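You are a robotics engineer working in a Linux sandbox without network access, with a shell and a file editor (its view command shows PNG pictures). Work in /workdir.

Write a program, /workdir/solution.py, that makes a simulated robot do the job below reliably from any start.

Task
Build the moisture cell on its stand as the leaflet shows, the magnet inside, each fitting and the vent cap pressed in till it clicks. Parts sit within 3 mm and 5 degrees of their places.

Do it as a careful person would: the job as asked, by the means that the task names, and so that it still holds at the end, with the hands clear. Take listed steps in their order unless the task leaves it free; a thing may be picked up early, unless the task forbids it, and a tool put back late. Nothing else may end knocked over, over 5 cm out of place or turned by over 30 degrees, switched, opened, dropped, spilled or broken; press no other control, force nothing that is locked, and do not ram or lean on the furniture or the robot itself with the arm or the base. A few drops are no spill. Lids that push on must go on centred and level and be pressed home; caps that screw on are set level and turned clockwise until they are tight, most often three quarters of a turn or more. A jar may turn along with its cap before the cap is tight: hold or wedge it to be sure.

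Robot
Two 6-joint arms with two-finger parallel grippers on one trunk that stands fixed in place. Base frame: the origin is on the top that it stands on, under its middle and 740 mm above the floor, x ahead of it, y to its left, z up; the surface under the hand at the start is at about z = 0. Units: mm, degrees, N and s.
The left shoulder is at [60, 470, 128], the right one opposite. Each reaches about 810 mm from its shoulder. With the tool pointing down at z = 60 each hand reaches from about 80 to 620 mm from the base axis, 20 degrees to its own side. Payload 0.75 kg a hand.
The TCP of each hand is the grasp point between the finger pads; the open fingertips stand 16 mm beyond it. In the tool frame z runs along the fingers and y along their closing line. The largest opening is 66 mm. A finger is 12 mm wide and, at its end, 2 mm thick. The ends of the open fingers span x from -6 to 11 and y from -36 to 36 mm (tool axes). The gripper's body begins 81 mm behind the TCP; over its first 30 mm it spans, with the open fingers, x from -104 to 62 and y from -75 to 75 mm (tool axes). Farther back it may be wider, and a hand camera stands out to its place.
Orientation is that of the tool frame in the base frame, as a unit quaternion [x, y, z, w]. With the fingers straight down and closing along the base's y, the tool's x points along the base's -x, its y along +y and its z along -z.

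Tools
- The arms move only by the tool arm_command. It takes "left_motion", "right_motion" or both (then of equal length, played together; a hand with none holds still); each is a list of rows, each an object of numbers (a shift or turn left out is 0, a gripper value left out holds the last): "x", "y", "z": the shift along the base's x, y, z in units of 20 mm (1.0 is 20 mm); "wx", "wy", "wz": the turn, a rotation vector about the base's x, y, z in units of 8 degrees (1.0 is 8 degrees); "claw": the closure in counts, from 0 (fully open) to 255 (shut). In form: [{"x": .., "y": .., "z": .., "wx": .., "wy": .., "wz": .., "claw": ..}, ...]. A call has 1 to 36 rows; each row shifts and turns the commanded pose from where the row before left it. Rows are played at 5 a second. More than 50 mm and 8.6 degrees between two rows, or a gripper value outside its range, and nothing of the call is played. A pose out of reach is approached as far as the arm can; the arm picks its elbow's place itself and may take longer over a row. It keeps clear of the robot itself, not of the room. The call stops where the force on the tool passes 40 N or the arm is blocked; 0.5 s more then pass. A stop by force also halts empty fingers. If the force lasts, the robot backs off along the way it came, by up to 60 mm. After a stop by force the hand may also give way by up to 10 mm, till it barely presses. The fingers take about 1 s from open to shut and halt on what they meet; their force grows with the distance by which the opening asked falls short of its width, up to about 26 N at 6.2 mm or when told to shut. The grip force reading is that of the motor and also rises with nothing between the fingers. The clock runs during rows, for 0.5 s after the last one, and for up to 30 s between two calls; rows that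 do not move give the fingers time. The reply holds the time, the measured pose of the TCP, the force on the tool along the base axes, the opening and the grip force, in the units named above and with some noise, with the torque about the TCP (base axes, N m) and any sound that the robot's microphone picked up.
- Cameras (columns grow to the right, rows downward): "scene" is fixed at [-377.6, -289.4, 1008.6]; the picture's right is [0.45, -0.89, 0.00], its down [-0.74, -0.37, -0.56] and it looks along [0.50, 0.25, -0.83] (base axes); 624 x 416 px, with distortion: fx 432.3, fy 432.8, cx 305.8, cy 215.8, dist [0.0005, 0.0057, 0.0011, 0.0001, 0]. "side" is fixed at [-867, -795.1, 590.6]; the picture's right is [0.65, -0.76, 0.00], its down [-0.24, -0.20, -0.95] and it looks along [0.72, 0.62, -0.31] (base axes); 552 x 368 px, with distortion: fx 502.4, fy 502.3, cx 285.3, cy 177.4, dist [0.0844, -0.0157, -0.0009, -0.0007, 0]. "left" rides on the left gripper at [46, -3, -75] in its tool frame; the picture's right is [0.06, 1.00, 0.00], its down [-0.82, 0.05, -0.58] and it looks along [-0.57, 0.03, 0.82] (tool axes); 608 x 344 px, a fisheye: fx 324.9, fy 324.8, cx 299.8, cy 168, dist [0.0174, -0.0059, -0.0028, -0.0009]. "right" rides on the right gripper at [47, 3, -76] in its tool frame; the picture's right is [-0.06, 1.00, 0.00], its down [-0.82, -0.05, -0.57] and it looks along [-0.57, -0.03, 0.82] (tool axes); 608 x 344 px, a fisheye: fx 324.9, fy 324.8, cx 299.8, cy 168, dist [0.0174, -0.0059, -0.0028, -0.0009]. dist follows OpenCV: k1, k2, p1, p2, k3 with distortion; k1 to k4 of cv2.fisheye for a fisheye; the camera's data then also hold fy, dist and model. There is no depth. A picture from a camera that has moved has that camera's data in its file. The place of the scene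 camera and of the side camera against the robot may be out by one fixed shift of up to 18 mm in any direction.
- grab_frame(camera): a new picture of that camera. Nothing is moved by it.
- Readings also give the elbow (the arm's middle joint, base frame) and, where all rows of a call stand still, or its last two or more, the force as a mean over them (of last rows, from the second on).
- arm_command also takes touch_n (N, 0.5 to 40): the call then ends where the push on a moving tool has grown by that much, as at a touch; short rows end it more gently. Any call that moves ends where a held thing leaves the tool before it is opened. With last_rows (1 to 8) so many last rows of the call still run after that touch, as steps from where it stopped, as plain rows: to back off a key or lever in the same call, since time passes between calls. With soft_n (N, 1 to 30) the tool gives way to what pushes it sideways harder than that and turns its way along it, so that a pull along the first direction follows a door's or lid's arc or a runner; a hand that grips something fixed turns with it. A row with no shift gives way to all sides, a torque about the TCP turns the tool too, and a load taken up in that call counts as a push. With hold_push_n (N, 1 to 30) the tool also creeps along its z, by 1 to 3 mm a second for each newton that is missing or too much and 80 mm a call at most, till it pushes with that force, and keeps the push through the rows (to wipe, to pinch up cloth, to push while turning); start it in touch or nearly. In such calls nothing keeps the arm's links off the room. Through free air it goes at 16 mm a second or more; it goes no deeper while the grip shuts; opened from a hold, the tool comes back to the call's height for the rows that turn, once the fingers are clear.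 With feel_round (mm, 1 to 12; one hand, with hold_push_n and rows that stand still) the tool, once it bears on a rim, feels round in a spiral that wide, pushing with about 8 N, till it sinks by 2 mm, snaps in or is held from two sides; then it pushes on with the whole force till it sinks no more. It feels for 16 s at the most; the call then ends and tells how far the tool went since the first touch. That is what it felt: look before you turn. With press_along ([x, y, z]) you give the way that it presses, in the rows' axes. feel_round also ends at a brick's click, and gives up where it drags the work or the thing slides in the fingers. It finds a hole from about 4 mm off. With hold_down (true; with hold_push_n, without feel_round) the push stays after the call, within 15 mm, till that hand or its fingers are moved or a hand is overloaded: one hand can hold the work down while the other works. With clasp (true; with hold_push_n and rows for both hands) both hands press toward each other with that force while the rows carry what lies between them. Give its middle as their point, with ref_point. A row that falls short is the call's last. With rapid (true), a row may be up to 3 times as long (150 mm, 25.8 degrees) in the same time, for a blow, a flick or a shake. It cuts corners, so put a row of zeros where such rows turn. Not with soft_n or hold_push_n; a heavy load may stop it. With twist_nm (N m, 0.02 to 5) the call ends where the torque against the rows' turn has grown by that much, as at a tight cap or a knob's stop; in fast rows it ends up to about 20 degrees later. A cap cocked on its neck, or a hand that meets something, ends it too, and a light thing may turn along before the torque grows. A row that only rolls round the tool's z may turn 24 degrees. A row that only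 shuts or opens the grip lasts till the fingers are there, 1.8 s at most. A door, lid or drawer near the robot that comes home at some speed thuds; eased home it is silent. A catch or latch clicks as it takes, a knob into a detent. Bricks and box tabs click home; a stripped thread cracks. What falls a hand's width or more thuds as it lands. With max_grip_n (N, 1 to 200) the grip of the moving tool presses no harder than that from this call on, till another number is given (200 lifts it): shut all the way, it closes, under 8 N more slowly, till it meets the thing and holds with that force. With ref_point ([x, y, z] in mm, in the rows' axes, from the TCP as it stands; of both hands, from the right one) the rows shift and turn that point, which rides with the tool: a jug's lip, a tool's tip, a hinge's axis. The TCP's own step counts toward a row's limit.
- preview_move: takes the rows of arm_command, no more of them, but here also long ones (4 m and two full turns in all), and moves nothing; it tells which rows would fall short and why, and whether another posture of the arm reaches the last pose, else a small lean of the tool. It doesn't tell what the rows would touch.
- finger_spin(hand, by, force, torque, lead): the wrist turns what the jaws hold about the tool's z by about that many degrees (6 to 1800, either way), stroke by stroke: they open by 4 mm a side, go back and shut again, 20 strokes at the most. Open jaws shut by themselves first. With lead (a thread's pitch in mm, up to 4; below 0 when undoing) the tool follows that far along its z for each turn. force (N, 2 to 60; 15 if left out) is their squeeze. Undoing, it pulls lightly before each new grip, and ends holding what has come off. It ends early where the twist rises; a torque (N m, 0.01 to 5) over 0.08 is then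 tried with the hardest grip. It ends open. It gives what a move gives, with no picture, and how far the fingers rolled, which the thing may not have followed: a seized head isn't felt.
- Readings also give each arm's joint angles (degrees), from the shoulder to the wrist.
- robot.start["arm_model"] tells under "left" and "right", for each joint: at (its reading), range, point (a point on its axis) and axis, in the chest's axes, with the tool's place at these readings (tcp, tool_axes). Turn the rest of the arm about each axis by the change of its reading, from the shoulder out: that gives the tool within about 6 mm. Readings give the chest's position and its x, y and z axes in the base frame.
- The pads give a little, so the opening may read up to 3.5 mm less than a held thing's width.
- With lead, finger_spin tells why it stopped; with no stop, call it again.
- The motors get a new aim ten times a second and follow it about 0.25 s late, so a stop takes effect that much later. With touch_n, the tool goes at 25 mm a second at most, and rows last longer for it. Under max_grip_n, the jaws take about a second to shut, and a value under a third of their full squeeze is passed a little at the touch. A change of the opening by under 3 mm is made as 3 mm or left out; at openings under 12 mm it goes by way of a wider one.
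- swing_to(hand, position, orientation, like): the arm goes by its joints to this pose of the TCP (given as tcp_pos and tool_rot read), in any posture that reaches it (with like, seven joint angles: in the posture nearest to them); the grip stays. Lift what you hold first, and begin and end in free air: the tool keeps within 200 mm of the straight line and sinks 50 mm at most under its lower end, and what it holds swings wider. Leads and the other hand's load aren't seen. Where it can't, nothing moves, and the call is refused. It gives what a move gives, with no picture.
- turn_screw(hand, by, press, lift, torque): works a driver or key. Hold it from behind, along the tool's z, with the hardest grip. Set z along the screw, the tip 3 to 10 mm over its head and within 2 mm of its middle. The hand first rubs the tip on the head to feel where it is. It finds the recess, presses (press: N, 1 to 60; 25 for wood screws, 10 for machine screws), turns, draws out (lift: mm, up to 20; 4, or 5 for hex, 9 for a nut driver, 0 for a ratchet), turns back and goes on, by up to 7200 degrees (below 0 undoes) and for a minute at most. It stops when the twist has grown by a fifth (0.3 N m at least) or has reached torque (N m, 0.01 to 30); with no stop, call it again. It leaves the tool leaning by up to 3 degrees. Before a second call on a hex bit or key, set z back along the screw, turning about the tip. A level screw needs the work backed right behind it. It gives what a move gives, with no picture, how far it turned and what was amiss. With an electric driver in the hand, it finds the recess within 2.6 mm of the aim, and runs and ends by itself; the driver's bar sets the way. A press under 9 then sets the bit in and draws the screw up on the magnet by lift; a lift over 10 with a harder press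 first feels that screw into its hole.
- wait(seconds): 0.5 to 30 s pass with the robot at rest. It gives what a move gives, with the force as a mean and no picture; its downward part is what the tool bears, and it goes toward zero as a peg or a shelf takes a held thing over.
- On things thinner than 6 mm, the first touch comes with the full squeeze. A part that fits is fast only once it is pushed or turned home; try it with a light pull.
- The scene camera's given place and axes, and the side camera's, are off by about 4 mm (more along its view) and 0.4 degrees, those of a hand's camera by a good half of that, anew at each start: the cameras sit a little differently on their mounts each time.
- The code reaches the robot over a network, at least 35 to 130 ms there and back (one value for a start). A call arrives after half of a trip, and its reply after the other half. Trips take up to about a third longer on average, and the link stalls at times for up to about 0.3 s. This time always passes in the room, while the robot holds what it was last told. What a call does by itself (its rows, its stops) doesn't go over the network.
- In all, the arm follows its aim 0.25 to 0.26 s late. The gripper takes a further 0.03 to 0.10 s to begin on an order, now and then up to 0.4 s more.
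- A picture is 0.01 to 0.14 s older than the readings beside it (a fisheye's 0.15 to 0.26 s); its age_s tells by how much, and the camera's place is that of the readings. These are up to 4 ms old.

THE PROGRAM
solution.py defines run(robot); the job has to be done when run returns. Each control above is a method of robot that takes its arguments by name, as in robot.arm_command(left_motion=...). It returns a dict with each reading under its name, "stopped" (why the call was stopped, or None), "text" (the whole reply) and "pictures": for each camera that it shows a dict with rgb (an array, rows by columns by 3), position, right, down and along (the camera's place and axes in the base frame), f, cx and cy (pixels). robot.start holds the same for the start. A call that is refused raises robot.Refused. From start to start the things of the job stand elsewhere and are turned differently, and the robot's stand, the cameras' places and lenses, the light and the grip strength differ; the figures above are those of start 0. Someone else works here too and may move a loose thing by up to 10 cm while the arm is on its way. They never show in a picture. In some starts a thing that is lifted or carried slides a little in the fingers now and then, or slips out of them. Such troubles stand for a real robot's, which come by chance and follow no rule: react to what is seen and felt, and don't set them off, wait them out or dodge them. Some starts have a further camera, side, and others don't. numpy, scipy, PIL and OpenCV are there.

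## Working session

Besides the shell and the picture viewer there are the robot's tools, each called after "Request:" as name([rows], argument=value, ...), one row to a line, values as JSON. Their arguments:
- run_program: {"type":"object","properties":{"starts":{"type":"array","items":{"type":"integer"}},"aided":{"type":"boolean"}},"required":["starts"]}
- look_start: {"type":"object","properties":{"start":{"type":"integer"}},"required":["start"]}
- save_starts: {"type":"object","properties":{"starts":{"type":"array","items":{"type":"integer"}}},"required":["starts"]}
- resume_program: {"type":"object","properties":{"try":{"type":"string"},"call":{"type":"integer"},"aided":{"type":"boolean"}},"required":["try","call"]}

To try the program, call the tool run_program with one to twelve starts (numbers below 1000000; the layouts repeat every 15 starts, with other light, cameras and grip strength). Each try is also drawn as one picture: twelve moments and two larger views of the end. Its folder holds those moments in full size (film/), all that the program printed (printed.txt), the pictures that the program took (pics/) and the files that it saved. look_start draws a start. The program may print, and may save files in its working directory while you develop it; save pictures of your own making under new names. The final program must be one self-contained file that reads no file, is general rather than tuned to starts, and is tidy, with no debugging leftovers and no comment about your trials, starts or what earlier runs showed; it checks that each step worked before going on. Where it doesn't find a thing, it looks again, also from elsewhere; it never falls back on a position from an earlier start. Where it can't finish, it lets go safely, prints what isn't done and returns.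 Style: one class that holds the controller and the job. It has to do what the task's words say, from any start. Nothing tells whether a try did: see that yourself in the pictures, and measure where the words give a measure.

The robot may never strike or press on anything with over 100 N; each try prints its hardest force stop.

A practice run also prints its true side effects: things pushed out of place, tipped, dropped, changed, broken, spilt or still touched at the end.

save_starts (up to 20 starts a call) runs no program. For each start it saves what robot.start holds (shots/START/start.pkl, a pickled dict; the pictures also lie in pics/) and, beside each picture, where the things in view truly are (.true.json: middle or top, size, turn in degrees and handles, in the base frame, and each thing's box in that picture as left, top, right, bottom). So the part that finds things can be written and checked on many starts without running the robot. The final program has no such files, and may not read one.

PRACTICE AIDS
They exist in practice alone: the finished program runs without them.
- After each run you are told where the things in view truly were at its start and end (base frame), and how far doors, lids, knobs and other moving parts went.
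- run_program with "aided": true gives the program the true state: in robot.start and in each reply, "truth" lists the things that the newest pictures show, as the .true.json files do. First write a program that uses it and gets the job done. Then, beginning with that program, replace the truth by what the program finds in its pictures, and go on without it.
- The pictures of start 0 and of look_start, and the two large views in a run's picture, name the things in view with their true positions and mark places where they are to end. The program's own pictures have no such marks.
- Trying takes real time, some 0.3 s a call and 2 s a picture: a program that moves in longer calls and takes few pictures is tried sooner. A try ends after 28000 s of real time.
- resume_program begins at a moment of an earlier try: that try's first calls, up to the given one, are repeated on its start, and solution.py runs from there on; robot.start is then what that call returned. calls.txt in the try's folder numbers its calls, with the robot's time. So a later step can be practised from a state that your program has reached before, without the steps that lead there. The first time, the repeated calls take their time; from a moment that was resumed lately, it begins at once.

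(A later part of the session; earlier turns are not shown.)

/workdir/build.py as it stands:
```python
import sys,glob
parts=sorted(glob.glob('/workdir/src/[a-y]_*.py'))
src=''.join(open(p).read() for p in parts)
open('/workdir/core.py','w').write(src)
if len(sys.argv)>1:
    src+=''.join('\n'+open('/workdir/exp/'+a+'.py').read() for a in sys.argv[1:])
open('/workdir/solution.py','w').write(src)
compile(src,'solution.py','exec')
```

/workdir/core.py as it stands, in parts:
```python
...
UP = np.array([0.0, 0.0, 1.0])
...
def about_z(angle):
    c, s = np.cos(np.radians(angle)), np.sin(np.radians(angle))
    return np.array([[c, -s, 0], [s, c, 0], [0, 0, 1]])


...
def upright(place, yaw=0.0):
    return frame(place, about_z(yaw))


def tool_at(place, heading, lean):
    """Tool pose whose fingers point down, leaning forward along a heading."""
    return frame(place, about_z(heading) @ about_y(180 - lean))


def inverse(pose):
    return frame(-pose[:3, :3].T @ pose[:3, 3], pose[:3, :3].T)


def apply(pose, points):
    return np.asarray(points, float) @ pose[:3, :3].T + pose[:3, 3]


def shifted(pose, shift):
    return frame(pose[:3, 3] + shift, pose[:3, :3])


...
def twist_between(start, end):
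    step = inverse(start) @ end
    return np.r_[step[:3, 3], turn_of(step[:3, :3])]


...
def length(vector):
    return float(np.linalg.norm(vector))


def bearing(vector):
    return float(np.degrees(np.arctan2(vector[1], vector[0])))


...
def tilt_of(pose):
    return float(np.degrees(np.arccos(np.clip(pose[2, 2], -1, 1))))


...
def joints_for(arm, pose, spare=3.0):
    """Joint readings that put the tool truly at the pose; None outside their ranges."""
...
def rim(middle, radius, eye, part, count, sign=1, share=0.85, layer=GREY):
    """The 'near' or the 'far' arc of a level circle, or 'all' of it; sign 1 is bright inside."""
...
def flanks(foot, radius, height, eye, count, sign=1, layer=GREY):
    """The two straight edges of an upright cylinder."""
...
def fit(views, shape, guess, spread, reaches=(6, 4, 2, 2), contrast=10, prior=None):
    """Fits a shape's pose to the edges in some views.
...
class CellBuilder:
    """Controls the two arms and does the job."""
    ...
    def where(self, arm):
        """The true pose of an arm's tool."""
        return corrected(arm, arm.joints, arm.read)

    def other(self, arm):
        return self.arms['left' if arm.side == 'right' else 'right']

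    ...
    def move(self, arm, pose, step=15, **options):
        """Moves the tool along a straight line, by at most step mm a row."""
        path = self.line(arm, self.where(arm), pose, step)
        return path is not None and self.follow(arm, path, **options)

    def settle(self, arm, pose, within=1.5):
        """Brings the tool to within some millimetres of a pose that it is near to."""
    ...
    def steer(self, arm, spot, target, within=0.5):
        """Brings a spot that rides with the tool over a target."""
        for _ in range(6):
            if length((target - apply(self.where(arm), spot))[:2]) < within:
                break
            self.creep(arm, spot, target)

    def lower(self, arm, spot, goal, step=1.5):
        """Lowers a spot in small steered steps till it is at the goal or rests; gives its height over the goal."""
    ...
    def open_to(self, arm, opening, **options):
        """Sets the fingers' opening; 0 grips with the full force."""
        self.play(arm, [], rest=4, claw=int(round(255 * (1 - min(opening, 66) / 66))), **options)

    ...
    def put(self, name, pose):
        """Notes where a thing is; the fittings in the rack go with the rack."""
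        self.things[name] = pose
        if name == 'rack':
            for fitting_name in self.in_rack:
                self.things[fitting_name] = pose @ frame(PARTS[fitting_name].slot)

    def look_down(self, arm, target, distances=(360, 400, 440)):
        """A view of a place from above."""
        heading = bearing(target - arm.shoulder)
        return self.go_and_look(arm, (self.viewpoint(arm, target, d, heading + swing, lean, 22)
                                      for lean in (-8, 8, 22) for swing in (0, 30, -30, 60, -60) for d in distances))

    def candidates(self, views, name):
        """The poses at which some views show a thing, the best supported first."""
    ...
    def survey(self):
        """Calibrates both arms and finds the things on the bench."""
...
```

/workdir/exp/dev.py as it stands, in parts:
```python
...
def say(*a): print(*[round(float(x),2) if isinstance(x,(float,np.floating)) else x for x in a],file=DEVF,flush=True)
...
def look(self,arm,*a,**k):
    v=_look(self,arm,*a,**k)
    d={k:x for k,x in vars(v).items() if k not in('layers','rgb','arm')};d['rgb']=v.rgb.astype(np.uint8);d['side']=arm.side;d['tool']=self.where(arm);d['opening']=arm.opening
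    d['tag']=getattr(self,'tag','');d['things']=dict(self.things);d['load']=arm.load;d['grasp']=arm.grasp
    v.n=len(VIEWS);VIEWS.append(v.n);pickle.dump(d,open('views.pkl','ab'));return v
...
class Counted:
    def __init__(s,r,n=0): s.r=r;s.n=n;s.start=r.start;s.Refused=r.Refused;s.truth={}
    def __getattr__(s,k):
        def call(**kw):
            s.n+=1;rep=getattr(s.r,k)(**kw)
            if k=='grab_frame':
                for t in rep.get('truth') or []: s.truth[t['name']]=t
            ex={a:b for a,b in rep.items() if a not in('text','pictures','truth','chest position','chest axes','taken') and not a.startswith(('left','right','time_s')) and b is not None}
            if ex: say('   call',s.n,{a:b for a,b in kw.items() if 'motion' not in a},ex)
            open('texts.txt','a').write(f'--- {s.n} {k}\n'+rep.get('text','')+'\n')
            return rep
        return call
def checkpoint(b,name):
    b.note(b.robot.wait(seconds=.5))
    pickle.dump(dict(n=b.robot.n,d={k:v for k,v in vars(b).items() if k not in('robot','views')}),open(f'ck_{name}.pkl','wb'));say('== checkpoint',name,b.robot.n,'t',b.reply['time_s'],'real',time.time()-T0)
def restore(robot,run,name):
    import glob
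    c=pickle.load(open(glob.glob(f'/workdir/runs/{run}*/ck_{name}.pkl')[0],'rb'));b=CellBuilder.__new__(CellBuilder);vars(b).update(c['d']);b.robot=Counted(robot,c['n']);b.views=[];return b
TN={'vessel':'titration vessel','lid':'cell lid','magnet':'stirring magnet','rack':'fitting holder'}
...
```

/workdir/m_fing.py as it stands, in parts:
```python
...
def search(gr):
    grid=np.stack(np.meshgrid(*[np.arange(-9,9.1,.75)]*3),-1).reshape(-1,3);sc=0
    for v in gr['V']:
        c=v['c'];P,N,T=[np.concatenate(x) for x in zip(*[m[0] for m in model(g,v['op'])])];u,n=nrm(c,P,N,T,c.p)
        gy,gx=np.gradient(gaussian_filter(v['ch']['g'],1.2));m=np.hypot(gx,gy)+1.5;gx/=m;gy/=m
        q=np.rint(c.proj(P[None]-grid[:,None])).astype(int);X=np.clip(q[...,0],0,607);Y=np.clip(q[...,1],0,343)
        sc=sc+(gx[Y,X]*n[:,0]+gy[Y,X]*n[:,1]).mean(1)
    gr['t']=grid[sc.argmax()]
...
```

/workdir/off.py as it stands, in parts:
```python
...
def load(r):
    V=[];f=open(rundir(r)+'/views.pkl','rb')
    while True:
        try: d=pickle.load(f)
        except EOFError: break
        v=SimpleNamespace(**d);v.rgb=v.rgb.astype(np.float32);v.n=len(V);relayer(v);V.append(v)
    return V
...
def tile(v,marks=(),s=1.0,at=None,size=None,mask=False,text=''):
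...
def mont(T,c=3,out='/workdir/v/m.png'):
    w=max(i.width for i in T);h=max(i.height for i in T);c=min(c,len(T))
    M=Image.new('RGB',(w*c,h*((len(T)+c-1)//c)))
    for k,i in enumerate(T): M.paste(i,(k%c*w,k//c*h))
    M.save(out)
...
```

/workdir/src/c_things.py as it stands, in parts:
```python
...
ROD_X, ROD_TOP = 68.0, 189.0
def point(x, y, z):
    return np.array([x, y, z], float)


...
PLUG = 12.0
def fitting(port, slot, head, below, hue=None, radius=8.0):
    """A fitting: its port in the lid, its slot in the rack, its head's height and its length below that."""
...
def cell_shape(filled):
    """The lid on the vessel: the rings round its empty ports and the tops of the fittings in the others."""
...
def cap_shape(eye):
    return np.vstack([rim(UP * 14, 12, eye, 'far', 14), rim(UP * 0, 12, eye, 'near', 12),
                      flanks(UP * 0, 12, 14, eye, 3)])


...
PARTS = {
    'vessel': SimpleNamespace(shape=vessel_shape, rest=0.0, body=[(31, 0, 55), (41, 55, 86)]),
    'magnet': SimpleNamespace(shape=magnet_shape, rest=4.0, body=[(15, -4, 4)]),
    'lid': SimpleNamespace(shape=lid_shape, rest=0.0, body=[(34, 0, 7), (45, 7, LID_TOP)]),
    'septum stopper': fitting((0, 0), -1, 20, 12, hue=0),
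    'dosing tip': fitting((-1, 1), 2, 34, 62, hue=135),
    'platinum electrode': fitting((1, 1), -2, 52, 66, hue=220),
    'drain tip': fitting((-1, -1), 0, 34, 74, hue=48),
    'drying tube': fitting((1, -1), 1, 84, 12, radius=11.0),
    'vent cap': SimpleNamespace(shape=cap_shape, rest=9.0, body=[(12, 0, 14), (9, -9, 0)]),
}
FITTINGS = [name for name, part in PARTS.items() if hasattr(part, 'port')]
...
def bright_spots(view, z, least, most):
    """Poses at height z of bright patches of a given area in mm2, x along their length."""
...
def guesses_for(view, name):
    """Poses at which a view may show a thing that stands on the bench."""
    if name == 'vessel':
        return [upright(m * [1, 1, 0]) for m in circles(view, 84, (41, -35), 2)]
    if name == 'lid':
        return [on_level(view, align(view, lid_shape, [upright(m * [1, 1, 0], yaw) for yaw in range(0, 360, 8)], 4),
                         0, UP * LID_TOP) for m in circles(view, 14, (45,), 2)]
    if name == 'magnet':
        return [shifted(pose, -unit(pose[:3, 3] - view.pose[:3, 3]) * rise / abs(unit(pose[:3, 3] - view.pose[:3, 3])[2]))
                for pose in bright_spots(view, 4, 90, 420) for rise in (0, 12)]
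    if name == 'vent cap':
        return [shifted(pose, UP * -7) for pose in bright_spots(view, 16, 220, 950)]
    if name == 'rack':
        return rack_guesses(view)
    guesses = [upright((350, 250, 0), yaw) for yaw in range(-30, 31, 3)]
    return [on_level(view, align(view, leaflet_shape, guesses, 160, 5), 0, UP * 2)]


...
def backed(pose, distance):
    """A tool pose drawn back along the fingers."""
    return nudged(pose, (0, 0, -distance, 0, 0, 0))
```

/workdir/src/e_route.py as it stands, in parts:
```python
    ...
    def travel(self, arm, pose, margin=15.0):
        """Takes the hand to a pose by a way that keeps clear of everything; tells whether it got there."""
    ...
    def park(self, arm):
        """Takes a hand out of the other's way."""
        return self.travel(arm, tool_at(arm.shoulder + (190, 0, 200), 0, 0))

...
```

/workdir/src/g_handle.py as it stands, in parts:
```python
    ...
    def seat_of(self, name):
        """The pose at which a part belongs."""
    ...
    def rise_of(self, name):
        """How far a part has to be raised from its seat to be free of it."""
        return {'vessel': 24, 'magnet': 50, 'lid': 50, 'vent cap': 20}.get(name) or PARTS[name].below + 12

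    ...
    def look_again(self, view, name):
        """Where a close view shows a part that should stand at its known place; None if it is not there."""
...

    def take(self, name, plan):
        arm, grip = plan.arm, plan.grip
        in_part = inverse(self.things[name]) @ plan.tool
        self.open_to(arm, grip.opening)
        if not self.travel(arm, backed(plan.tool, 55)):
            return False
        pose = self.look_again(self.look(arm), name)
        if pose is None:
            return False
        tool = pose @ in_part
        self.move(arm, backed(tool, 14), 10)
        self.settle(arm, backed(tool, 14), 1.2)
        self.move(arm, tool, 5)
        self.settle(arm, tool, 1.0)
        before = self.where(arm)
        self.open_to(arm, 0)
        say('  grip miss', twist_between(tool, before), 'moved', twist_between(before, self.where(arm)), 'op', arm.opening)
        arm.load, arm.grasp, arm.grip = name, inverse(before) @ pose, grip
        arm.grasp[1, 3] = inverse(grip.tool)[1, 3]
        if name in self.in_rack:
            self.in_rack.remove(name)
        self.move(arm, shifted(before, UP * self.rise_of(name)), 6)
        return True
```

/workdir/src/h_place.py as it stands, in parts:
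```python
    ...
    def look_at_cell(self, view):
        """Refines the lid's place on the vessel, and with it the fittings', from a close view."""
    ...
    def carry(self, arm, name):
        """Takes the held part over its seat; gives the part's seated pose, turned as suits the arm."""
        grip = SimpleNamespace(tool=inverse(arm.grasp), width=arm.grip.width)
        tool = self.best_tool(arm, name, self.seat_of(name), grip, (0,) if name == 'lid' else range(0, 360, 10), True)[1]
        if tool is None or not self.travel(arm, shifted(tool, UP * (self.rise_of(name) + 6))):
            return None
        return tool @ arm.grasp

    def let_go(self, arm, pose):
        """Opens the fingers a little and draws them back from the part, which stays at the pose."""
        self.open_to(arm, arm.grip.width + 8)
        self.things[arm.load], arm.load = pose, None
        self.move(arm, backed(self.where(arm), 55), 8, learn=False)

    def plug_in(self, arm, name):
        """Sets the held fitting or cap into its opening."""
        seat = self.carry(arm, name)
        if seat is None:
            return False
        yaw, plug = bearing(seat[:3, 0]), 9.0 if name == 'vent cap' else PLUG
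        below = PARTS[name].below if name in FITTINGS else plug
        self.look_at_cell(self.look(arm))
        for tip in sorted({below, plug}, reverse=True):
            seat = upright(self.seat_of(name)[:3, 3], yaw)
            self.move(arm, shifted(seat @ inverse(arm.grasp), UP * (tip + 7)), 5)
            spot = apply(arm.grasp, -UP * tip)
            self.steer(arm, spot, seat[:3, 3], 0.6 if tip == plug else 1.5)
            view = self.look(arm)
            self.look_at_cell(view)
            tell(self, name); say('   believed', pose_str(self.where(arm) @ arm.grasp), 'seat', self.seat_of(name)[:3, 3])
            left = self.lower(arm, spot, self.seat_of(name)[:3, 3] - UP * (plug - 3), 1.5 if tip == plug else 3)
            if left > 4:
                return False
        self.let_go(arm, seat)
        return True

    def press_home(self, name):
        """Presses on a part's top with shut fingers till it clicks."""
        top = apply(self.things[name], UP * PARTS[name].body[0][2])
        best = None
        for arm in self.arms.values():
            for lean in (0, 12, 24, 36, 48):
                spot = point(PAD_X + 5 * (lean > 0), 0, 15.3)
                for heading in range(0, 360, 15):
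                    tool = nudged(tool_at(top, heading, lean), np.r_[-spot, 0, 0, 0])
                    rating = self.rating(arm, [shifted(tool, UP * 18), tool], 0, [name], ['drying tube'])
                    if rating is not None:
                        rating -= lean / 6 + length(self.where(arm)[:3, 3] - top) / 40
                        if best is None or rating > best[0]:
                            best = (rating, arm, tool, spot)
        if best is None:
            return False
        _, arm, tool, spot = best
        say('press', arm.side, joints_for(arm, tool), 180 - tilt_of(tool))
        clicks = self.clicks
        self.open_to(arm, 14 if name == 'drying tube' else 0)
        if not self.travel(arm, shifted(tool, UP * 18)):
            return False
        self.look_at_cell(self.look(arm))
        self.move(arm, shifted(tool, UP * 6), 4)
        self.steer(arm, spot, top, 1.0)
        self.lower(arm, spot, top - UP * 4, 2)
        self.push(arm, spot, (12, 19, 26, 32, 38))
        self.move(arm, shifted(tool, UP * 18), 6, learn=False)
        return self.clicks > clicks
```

```bash
cd /workdir && cat > lg.sh <<'E'
#!/bin/bash
cat /workdir/runs/$1*/dev.txt | awk '/ low /{l=$0; c++; next} {if(l!=""){print l, "n=" c; l="";c=0}; print}'
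E
chmod +x lg.sh; ./lg.sh 020; python3 off.py 020 -s 0.5 -c 5
```

```text
plan dosing tip right 49.74 [ 57.0 -40.9 145.6   5.7  59.3 -25.7] lean 15.17 16.0
  again dosing tip [ 0.9 -0.8 -0.0] match 0.69 sight 1.0 view 0
  grip miss [ 0.5  0.4  0.2 -0.5 -0.1 -0.0] moved [-0.2 -0.5 -0.1 -0.0 -0.0  0.0] op 14.5
== checkpoint gotdosing tip 247 t 409.2 real 18.81
  cell 2 [-1.0 -2.1 -0.0  0.0 -0.0  0.9] 1.0 0.13
  cell 3 [-0.9 -2.0  0.0  0.0 -0.0  1.1] 0.93 0.19
   truth dosing tip ([139.0, 16.0, 216.0], 'yaw', 130.0, 'tilt', 0)
   believed [ 129.7   14.3  230.0] yaw -50.3 tilt [-0.0 -0.2] seat [ 130.3   14.3  161.1]
       low [ 1.1 -7.6  4.9] [ 1.7  8.9  3.3] n=5
  cell 4 [-0.3 -0.9  0.2  0.0 -0.1  1.7] 0.82 0.58
   truth dosing tip ([140.0, 18.0, 167.0], 'yaw', 131.0, 'tilt', 1)
   believed [ 130.6   16.0  181.5] yaw -50.0 tilt [ 0.0 -0.9] seat [ 129.5   12.9  161.4]
       low [ 5.3  1.4  0.5] [-0.4  5.9  1.1] n=13
   truth dosing tip ([139.0, 15.0, 147.0], 'yaw', 130.0, 'tilt', 0)
press right [81.9 29.7 50.3 -1.5 97.6 38.5] 0.0
  cell 6 [ 0.7 -0.7 -0.0  0.0  0.1 -0.6] 0.76 0.87
       low [  4.0   0.9  50.5] [ 1.2  8.6  5.4] n=6
   call 295 {} {'heard': 'snap'}
       push 12 [ 130.1   14.0  195.0] [  0.6   5.7  13.4]
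   truth dosing tip ([139.0, 15.0, 146.0], 'yaw', 130.0, 'tilt', 0)
   truth lid ([173.0, -1.0, 154.0], 'yaw', -89.0, 'tilt', 0)
pressed True
== checkpoint dosing tip 299 t 475.9 real 78.28
plan drain tip right 46.67 [ 72.7  -5.7 118.1  -6.4  79.3 164.0] lean 14.83 16.0
  again drain tip [-0.1 -0.9  0.0] match 0.71 sight 1.0 view 7
  grip miss [ 0.1  0.9 -0.1  0.0 -0.1  0.0] moved [ 0.8 -0.4  0.3 -0.0  0.2  0.0] op 14.2
== checkpoint gotdrain tip 311 t 502.8 real 97.89
  cell 9 [-0.7  0.1 -0.1 -0.0  0.0 -0.1] 0.73 0.81
  cell 10 [-0.0  0.3  0.1 -0.0  0.0  0.0] 0.64 0.88
   truth drain tip ([140.0, -18.0, 223.0], 'yaw', -139.0, 'tilt', 0)
   believed [131.0 -19.9 243.2] yaw 41.2 tilt [ 0.0 -0.4] seat [130.2 -19.7 161.4]
       low [10.9  0.4 -7.0] [ 1.2  6.9  2.2] n=6
  cell 11 [-0.0 -0.5  0.0  0.0  0.0  0.3] 0.48 0.63
   truth drain tip ([139.0, -18.0, 157.0], 'yaw', -139.0, 'tilt', 0)
   believed [130.7 -19.5 177.5] yaw 41.0 tilt [-0.4 -0.1] seat [130.2 -19.7 161.4]
       low [ 7.3 -0.8 -0.0] [-0.7  0.1  2.0] n=10
   truth drain tip ([140.0, -18.0, 141.0], 'yaw', -147.0, 'tilt', 0)
press right [ 81.7  21.2  64.1  -1.5  92.3 -21.7] 0.0
  cell 13 [ 0.2 -0.4 -0.0 -0.0  0.0  0.5] 0.73 0.75
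       low [-0.1  3.1 45.5] [ 0.8  6.6  5.8] n=7
   call 363 {} {'heard': 'snap'}
       push 12 [128.6 -21.4 194.9] [  0.2   2.3  11.8]
   truth drain tip ([139.0, -18.0, 140.0], 'yaw', -146.0, 'tilt', 0)
   truth lid ([173.0, -1.0, 154.0], 'yaw', -88.0, 'tilt', 0)
pressed True
== checkpoint drain tip 367 t 573.4 real 158.93
plan platinum electrode right 54.12 [ 71.8 -11.6 120.6  -1.4  53.4   1.7] lean 15.17 16.0
  again platinum electrode [-0.2 -0.1 -0.0] match 0.96 sight 1.0 view 14
  grip miss [-0.1  0.2 -0.4  0.2  0.1 -0.3] moved [-0.5  0.1  0.1 -0.0 -0.2 -0.1] op 14.4
== checkpoint gotplatinum electrode 380 t 597.4 real 175.71
  cell 16 [-0.4 -0.3 -0.0  0.0  0.0 -0.1] 0.55 0.09
  cell 17 [-0.4 -0.1 -0.0  0.0 -0.0  0.0] 0.56 0.16
   truth platinum electrode ([171.0, 14.0, 228.0], 'yaw', 44.0, 'tilt', 1)
   believed [ 162.6   12.4  234.8] yaw -139.1 tilt [-0.0 -0.0] seat [ 162.3   13.0  161.3]
       low [ 1.8  1.0 -1.8] [ 1.1  9.2  4.4] n=6
  cell 18 [ 0.2 -0.1 -0.0  0.0  0.1 -0.6] 0.84 0.76
   truth platinum electrode ([170.0, 14.0, 174.0], 'yaw', 44.0, 'tilt', 1)
   believed [ 161.6   12.0  181.5] yaw -138.7 tilt [-0.3  0.0] seat [ 162.7   12.8  161.3]
       low [  1.4   0.5 -12.3] [ 1.1  7.2  2.5] n=12
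   truth platinum electrode ([171.0, 15.0, 154.0], 'yaw', 44.0, 'tilt', 0)
press right [78.7 21.2 61.3 -2.2 83.2  5.3] 12.0
  cell 20 [-0.7 -0.3  0.0 -0.0 -0.0 -0.1] 0.61 0.47
       low [  1.4   4.3  49.1] [ 0.5  5.4  4.8] n=7
       push 12 [ 162.1   11.3  213.8] [ 0.4 -1.8 10.4]
   call 429 {} {'heard': 'snap'}
       push 19 [ 161.8   12.9  212.9] [  0.5   3.0  17.0]
   truth platinum electrode ([171.0, 15.0, 153.0], 'yaw', 44.0, 'tilt', 0)
   truth lid ([172.0, -2.0, 154.0], 'yaw', -89.0, 'tilt', 0)
pressed True
== checkpoint platinum electrode 433 t 661.9 real 238.54
plan drying tube right 60.71 [ 65.1 -35.6 133.1   0.5  65.1  -5.4] lean 15.17 22.0
  again drying tube [ 1.2 -0.1  0.0] match 0.91 sight 0.32 view 21
  grip miss [-0.5 -0.4  0.1 -0.0  0.2 -0.0] moved [-0.4 -0.1  0.5  0.1 -0.1 -0.1] op 20.8
== checkpoint gotdrying tube 442 t 680.0 real 252.3
  cell 23 [ 0.2 -0.2  0.0  0.0 -0.0  0.5] 0.59 0.86
  cell 24 [ 0.2 -0.2  0.1 -0.0 -0.0  0.1] 0.63 0.9
   truth drying tube ([171.0, -19.0, 218.0], 'yaw', 101.0, 'tilt', 1)
   believed [162.4 -19.4 182.2] yaw -79.4 tilt [ 0.2 -0.7] seat [162.9 -20.2 161.4]
       low [-0.7  3.0  3.3] [ 3.0  8.9  2.6] n=12
   truth drying tube ([172.0, -18.0, 197.0], 'yaw', 100.0, 'tilt', 0)
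press right [ 77.6  25.1  48.1  -1.5 104.4   4.2] 0.0
  cell 26 [-0.4  0.2  0.1 -0.0  0.0  0.1] 0.65 0.88
       low [-0.7 -0.5 47.1] [ 2.1  8.0  6.4] n=6
       push 12 [162.6 -21.7 245.4] [  0.8   5.2  13.9]
   call 481 {} {'heard': 'snap'}
       push 19 [162.7 -22.2 244.8] [  0.5   6.0  18.7]
   truth drying tube ([171.0, -17.0, 196.0], 'yaw', 99.0, 'tilt', 0)
   truth lid ([172.0, -1.0, 154.0], 'yaw', -89.0, 'tilt', 0)
pressed True
== checkpoint drying tube 485 t 730.9 real 311.22
plan vent cap right 53.83 [  41.7    3.7  128.4   14.2   54.1 -127.5] lean 15.0 24
  again vent cap [ 0.9 -2.9 -0.1] match 0.97 sight 1.0 view 27
  grip miss [ 0.4 -0.2 -0.8  0.1  0.1 -0.5] moved [ 0.4  0.3 -0.3  0.1 -0.1  0.2] op 22.1
== checkpoint gotvent cap 497 t 755.5 real 327.08
  cell 29 [-0.5  0.7  0.2  0.0  0.0 -0.2] 0.77 0.88
  cell 30 [ 0.4  0.2 -0.1 -0.0 -0.0  0.1] 0.68 0.98
   truth vent cap ([170.0, -17.0, 265.0], 'yaw', -21.0, 'tilt', 1)
   believed [161.8 -19.9 262.6] yaw 20.4 tilt [-0.4 -0.3] seat [162.5 -19.1 245.5]
       low [ 1.6  4.2 -1.3] [ 1.7  6.9  2.9] n=9
   truth vent cap ([171.0, -17.0, 249.0], 'yaw', -22.0, 'tilt', 0)
press right [77.9 15.6 60.7 -2.0 89.3  4.4] 12.0
  cell 32 [-0.4 -0.2 -0.0  0.0 -0.0 -0.3] 0.64 0.88
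       low [-0.4  0.0 56.4] [ 0.9  5.8  7.9] n=6
   call 530 {} {'heard': 'snap'}
       push 12 [162.5 -21.1 260.0] [  1.5   3.4  13.7]
   truth vent cap ([171.0, -17.0, 248.0], 'yaw', -23.0, 'tilt', 0)
   truth lid ([172.0, -1.0, 154.0], 'yaw', -89.0, 'tilt', 0)
pressed True
== checkpoint vent cap 534 t 804.4 real 371.86
```

View /workdir/v/m.png

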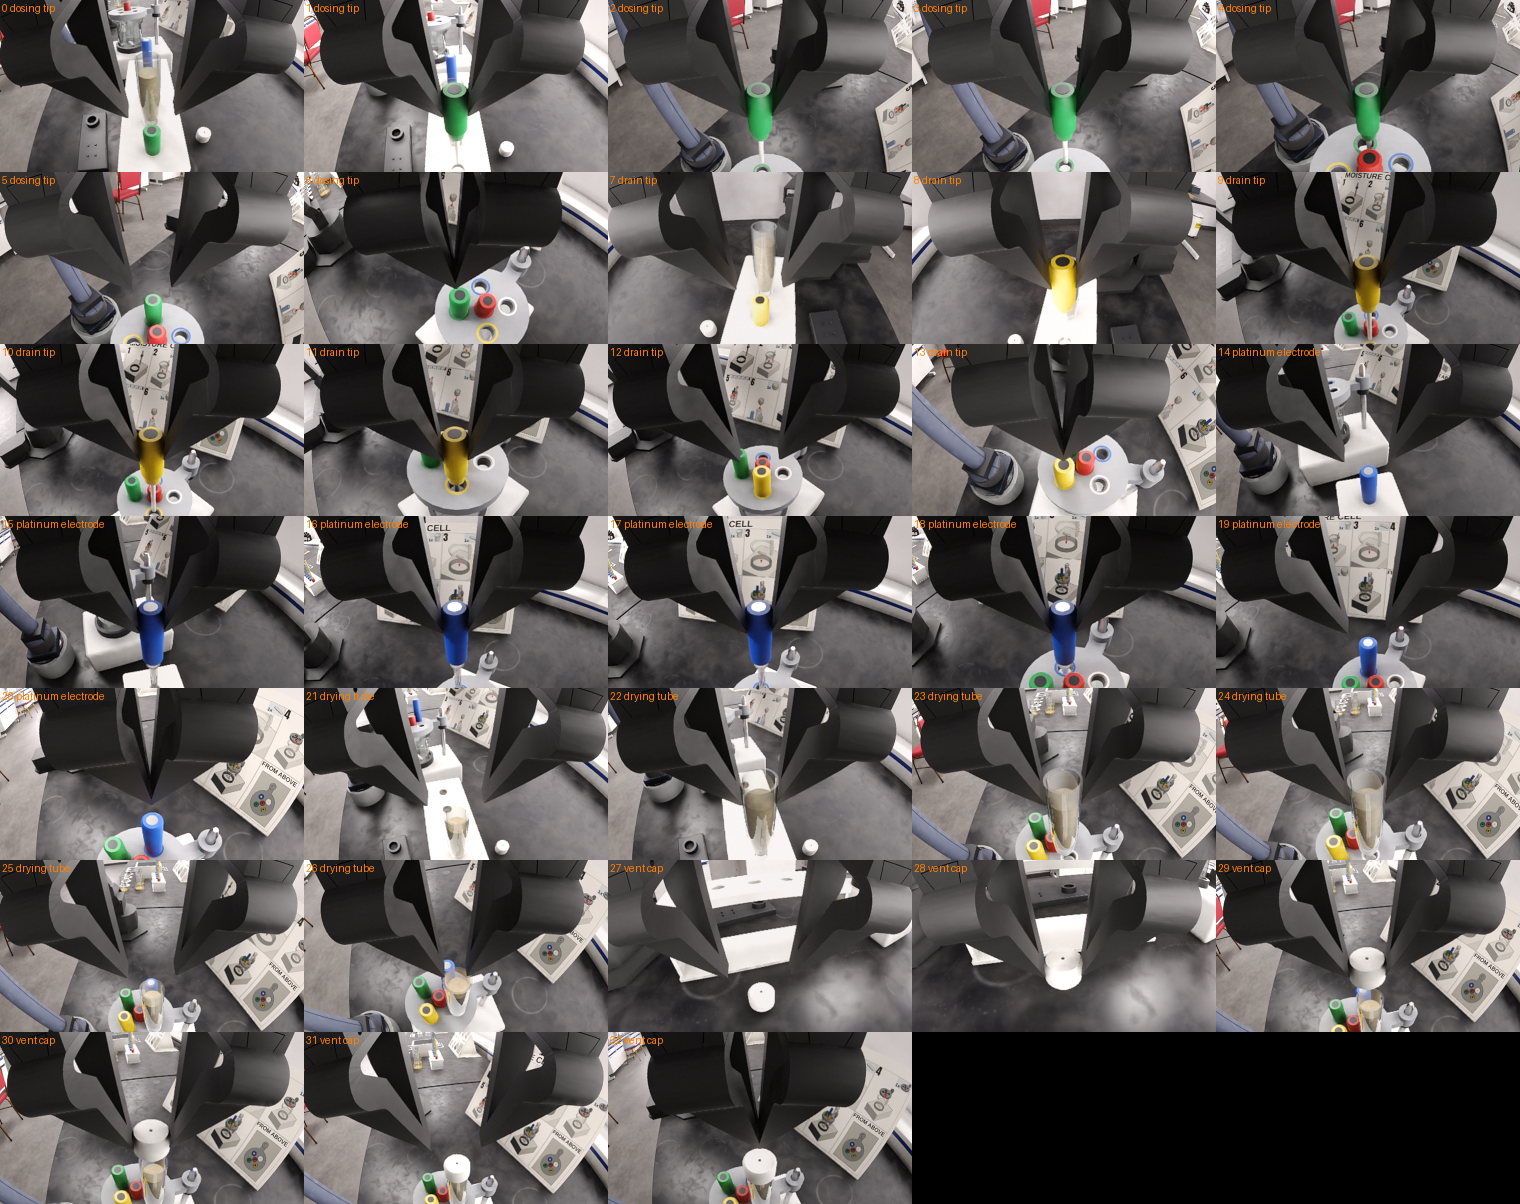

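```bash
cd /workdir && cp -r src /tmp/src_020 && cat > /tmp/a.py <<'E'
import sys;sys.path.insert(0,'/workdir')
from off import *
V=load('020');T=[]
for i in (3,10,18,22,24,30):
    v=V[i];P=v.tool@v.grasp;n=v.load
    T.append(tile(v,[(PARTS[n].shape,P)],s=2.6,at=apply(P,UP*{3:0,10:0,18:20,22:45,24:45,30:0}[i]),size=190))
mont(T,3)
E
python3 /tmp/a.py
```

```text
(no output)
```

View /workdir/v/m.png

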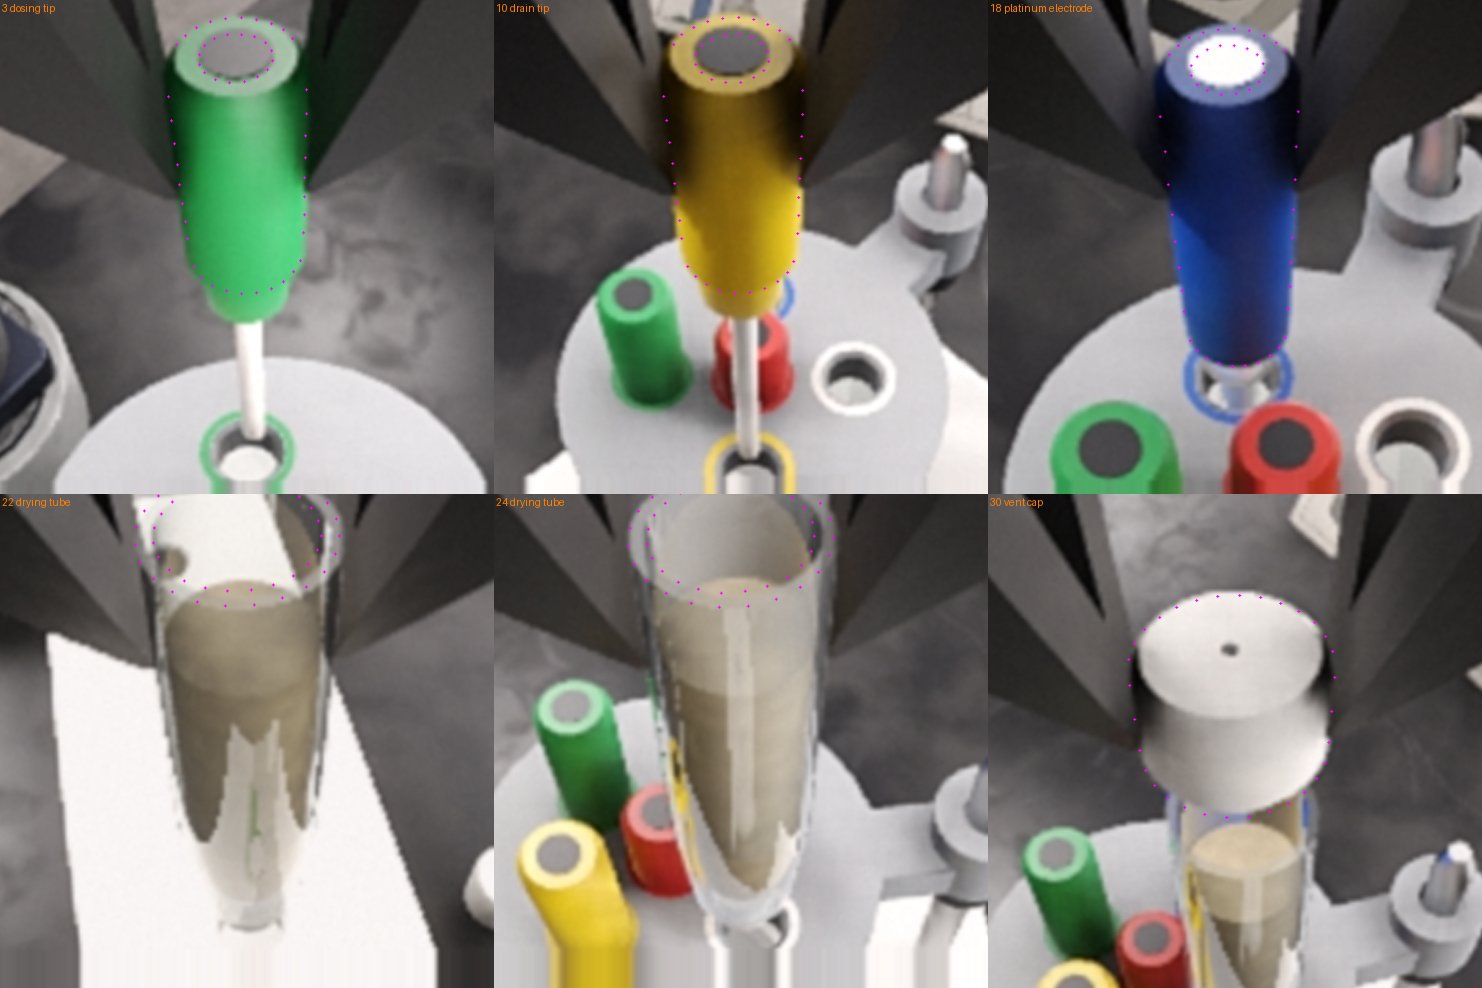

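```bash
cd /workdir && python3 - <<'E'
s=open('src/c_things.py').read()
s=s.replace("""np.vstack([rim(UP * 14, 12, eye, 'far', 14), rim(UP * 0, 12, eye, 'near', 12),
                      flanks(UP * 0, 12, 14, eye, 3)])""","""np.vstack([rim(UP * 15, 11.3, eye, 'far', 14), rim(UP * 0.5, 11.8, eye, 'near', 12),
                      flanks(UP, 11.9, 13, eye, 3)])""")
s=s.replace("rest=9.0, body=[(12, 0, 14), (9, -9, 0)]","rest=8.0, body=[(12, 0, 15), (9, -8, 0)]")
s=s.replace("shifted(pose, UP * -7) for pose in bright_spots(view, 16,","shifted(pose, UP * -8) for pose in bright_spots(view, 16,")
s+='''def entries_of(name):
    """The narrow places on a part's way down into its seat.

    Each has the point that has to find its way in, and the part's heights over its seat where that starts and ends.
    """
    if name in FITTINGS:
        below = PARTS[name].below
        return [(-UP * below, below, below - 9)] * (below > PLUG) + [(-UP * PLUG, PLUG, 3)]
    return {'vessel': [(UP * 0, 14, 0)], 'magnet': [(UP * 0, 10, 0)], 'vent cap': [(UP * -8, 8, 2.5)],
            'lid': [(point(ROD_X, 0, 7), 41, 30), (UP * 0, 7, 0)]}[name]


'''
open('src/c_things.py','w').write(s)

s=open('src/g_handle.py').read()
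a=s.index('    def take(')
s=s[:a]+'''    def search(self, name):
        """Looks for a thing round its last known place, then all over the bench."""
        thing = 'rack' if name in self.in_rack else name
        last = self.things[thing][:3, 3] * [1, 1, 0]
        places = [last + point(x, y, 0) for x, y in ((0, 0), (60, 0), (-60, 0), (0, 70), (0, -70))]
        views = []
        for count, place in enumerate(places):
            arm = self.arms['left' if place[1] > 0 else 'right']
            self.park(self.other(arm))
            views += filter(None, [self.look_down(arm, place)])
            found = self.candidates(views, thing)
            say('  search', thing, [(round(s, 1), p[:3, 3].round().tolist()) for s, p in found[:3]])
            if count > 0 and found and found[0][0] > 0.3:
                self.put(thing, found[0][1])
                return True
        return False

    def holds(self, arm):
        return arm.load is not None and abs(arm.opening + 1.3 - arm.grip.width) < 2.5

    def take(self, name):
        """Picks a part up; gives the arm that holds it, or None."""
        plan = self.plan(name)
        if plan is None:
            return None
        arm, grip = plan.arm, plan.grip
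        say('plan', name, arm.side, plan.rating, joints_for(arm, plan.tool), 'lean', 180 - tilt_of(plan.tool), grip.width)
        in_part = inverse(self.things[name]) @ plan.tool
        self.park(self.other(arm))
        self.open_to(arm, grip.opening)
        if not self.travel(arm, backed(plan.tool, 55)):
            return None
        pose = self.look_again(self.look(arm), name)
        if pose is None:
            self.search(name)
            return None
        tool = pose @ in_part
        self.move(arm, backed(tool, 14), 10)
        self.settle(arm, backed(tool, 14), 1.2)
        self.move(arm, tool, 5)
        self.settle(arm, tool, 1.0)
        before = self.where(arm)
        self.open_to(arm, 0)
        say('  grip miss', twist_between(tool, before), 'moved', twist_between(before, self.where(arm)), 'op', arm.opening)
        arm.load, arm.grasp, arm.grip = name, inverse(before) @ pose, grip
        arm.grasp[1, 3] = inverse(grip.tool)[1, 3]
        if self.holds(arm):
            self.move(arm, shifted(before, UP * self.rise_of(name)), 6)
        if not self.holds(arm):
            self.let_go(arm, pose)
            return None
        if name in self.in_rack:
            self.in_rack.remove(name)
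        return arm
'''
open('src/g_handle.py','w').write(s)

s=open('src/e_route.py').read()
s=s.replace('''        return self.travel(arm, tool_at(arm.shoulder + (190, 0, 200), 0, 0))''','''        pose = tool_at(arm.shoulder + (190, 0, 200), 0, 0)
        return length(self.where(arm)[:3, 3] - pose[:3, 3]) < 20 or self.travel(arm, pose)''')
open('src/e_route.py','w').write(s)

s=open('src/h_place.py').read()
a=s.index('    def plug_in(');b=s.index('    def press_home(')
s=s[:a]+'''    def look_at_load(self, arm, view):
        """Measures how the held part sits in the fingers."""
        pose = self.where(arm) @ arm.grasp
        shape = cell_shape(()) if arm.load == 'lid' else PARTS[arm.load].shape
        seen = fit([view], shape, pose, (2, 2, 2, 1, 1, 1), (10, 6, 3, 2))
        say('  load', view.n, twist_between(pose, seen.pose), seen.match, seen.sight)
        if arm.load in ('vessel', 'lid') and seen.match > 0.5:
            arm.grasp = inverse(self.where(arm)) @ seen.pose

    def set_in(self, arm, name):
        """Sets the held part into its seat and lets go of it."""
        seat = self.carry(arm, name)
        if seat is None or not self.holds(arm):
            return False
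        yaw = bearing(self.seat_of(name)[:3, 0] if name == 'lid' else seat[:3, 0])
        for tip, entry, end in entries_of(name):
            for along, across in ((0, 0), (1.3, 0), (-1.3, 0), (0, 1.3), (0, -1.3), (2.6, 0), (-2.6, 0)):
                seat = upright(self.seat_of(name)[:3, 3], yaw)
                self.move(arm, shifted(seat @ inverse(arm.grasp), UP * (entry + 7)), 5)
                if not self.holds(arm):
                    return False
                view = self.look(arm)
                self.look_at_load(arm, view)
                if 'lid' in self.done:
                    self.look_at_cell(view)
                seat = upright(self.seat_of(name)[:3, 3], yaw)
                spot = apply(arm.grasp, tip)
                goal = apply(seat, tip + UP * end) + about_z(bearing(self.where(arm)[:3, 1])) @ (across, along, 0)
                self.steer(arm, spot, goal, 0.6)
                left = self.lower(arm, spot, goal, 1.5 if entry <= PLUG and name != 'magnet' else 2.5)
                if left < (entry - end) / 2:
                    break
                say('  BLOCKED', left)
            else:
                return False
        self.let_go(arm, seat)
        return True

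'''+s[b:]
s=s.replace("        self.open_to(arm, 14 if","        self.park(self.other(arm))\n        self.open_to(arm, 14 if")
s+='''
    # ------------------------------------------------------------ the job

    def fit_part(self, name):
        """Does one step of the leaflet; tells whether it worked."""
        self.tag = name
        for _ in range(4):
            arm = self.take(name)
            if arm is None:
                continue
            if not self.set_in(arm, name):
                return False
            if name in FITTINGS or name == 'vent cap':
                return self.press_home(name) or self.press_home(name)
            if name == 'magnet':
                del self.things[name]
            self.look(arm)
            return True
        return False

    def build(self):
        self.tag = 'cal'
        self.survey()
        checkpoint(self, 'survey')
        for name in PARTS:
            if not self.fit_part(name):
                break
            self.done.append(name)
            checkpoint(self, name)
        else:
            for arm in self.arms.values():
                self.park(arm)
        print('not done:', [name for name in PARTS if name not in self.done])
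'''
open('src/h_place.py','w').write(s)
s=open('src/c_things.py').read()
s=s.replace("""    'platinum electrode': fitting((1, 1), -2, 52, 66, hue=220),
    'drain tip': fitting((-1, -1), 0, 34, 74, hue=48),
""","""    'drain tip': fitting((-1, -1), 0, 34, 74, hue=48),
    'platinum electrode': fitting((1, 1), -2, 52, 66, hue=220),
""")
open('src/c_things.py','w').write(s)

s=open('exp/dev.py').read()
s=s.replace("            if ex: say(","            s.watch(k,rep)\n            if ex: say(")
s=s.replace("    def __getattr__(s,k):\n","""    def watch(s,k,rep):
        b=s.b
        for t in rep.get('truth') or []:
            n={v:k for k,v in TN.items()}.get(t['name'],t['name']);c=np.array(t['centre']);arm=next((a for a in b.arms.values() if a.load==n),None) if b else None
            if arm is not None and k=='grab_frame':
                P=b.where(arm)@arm.grasp;mid={'vessel':UP*43,'lid':point(17.5,0,13.5),'magnet':UP*0,'vent cap':UP*3.5}.get(n)
                if mid is None: mid=UP*(PARTS[n].head-PARTS[n].below)/2
                say('      T',s.n,n,'true-believed',c-apply(P,mid),'tilt',t['tilt'],'bel',tilt_of(P))
            elif arm is None and n in s.seen and length(c-s.seen[n])>3 and n not in s.held: say('      T MOVED',s.n,k,n,s.seen[n],'->',c,'tilt',t['tilt'],'yaw',t['yaw'])
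            (s.held.add if arm is not None else s.held.discard)(n);s.seen[n]=c
    def __getattr__(s,k):
""").replace("s.truth={}\n    def watch","s.truth={};s.b=None;s.seen={};s.held=set()\n    def watch")
s=s.replace("b.robot=Counted(robot,c['n']);","b.robot=Counted(robot,c['n']);b.robot.b=b;")
open('exp/dev.py','w').write(s)
E
cat > exp/full.py <<'E'
def run(robot):
    b=CellBuilder(Counted(robot));b.robot.b=b;b.build()
E
python3 build.py dev full
```

```text
(no output)
```

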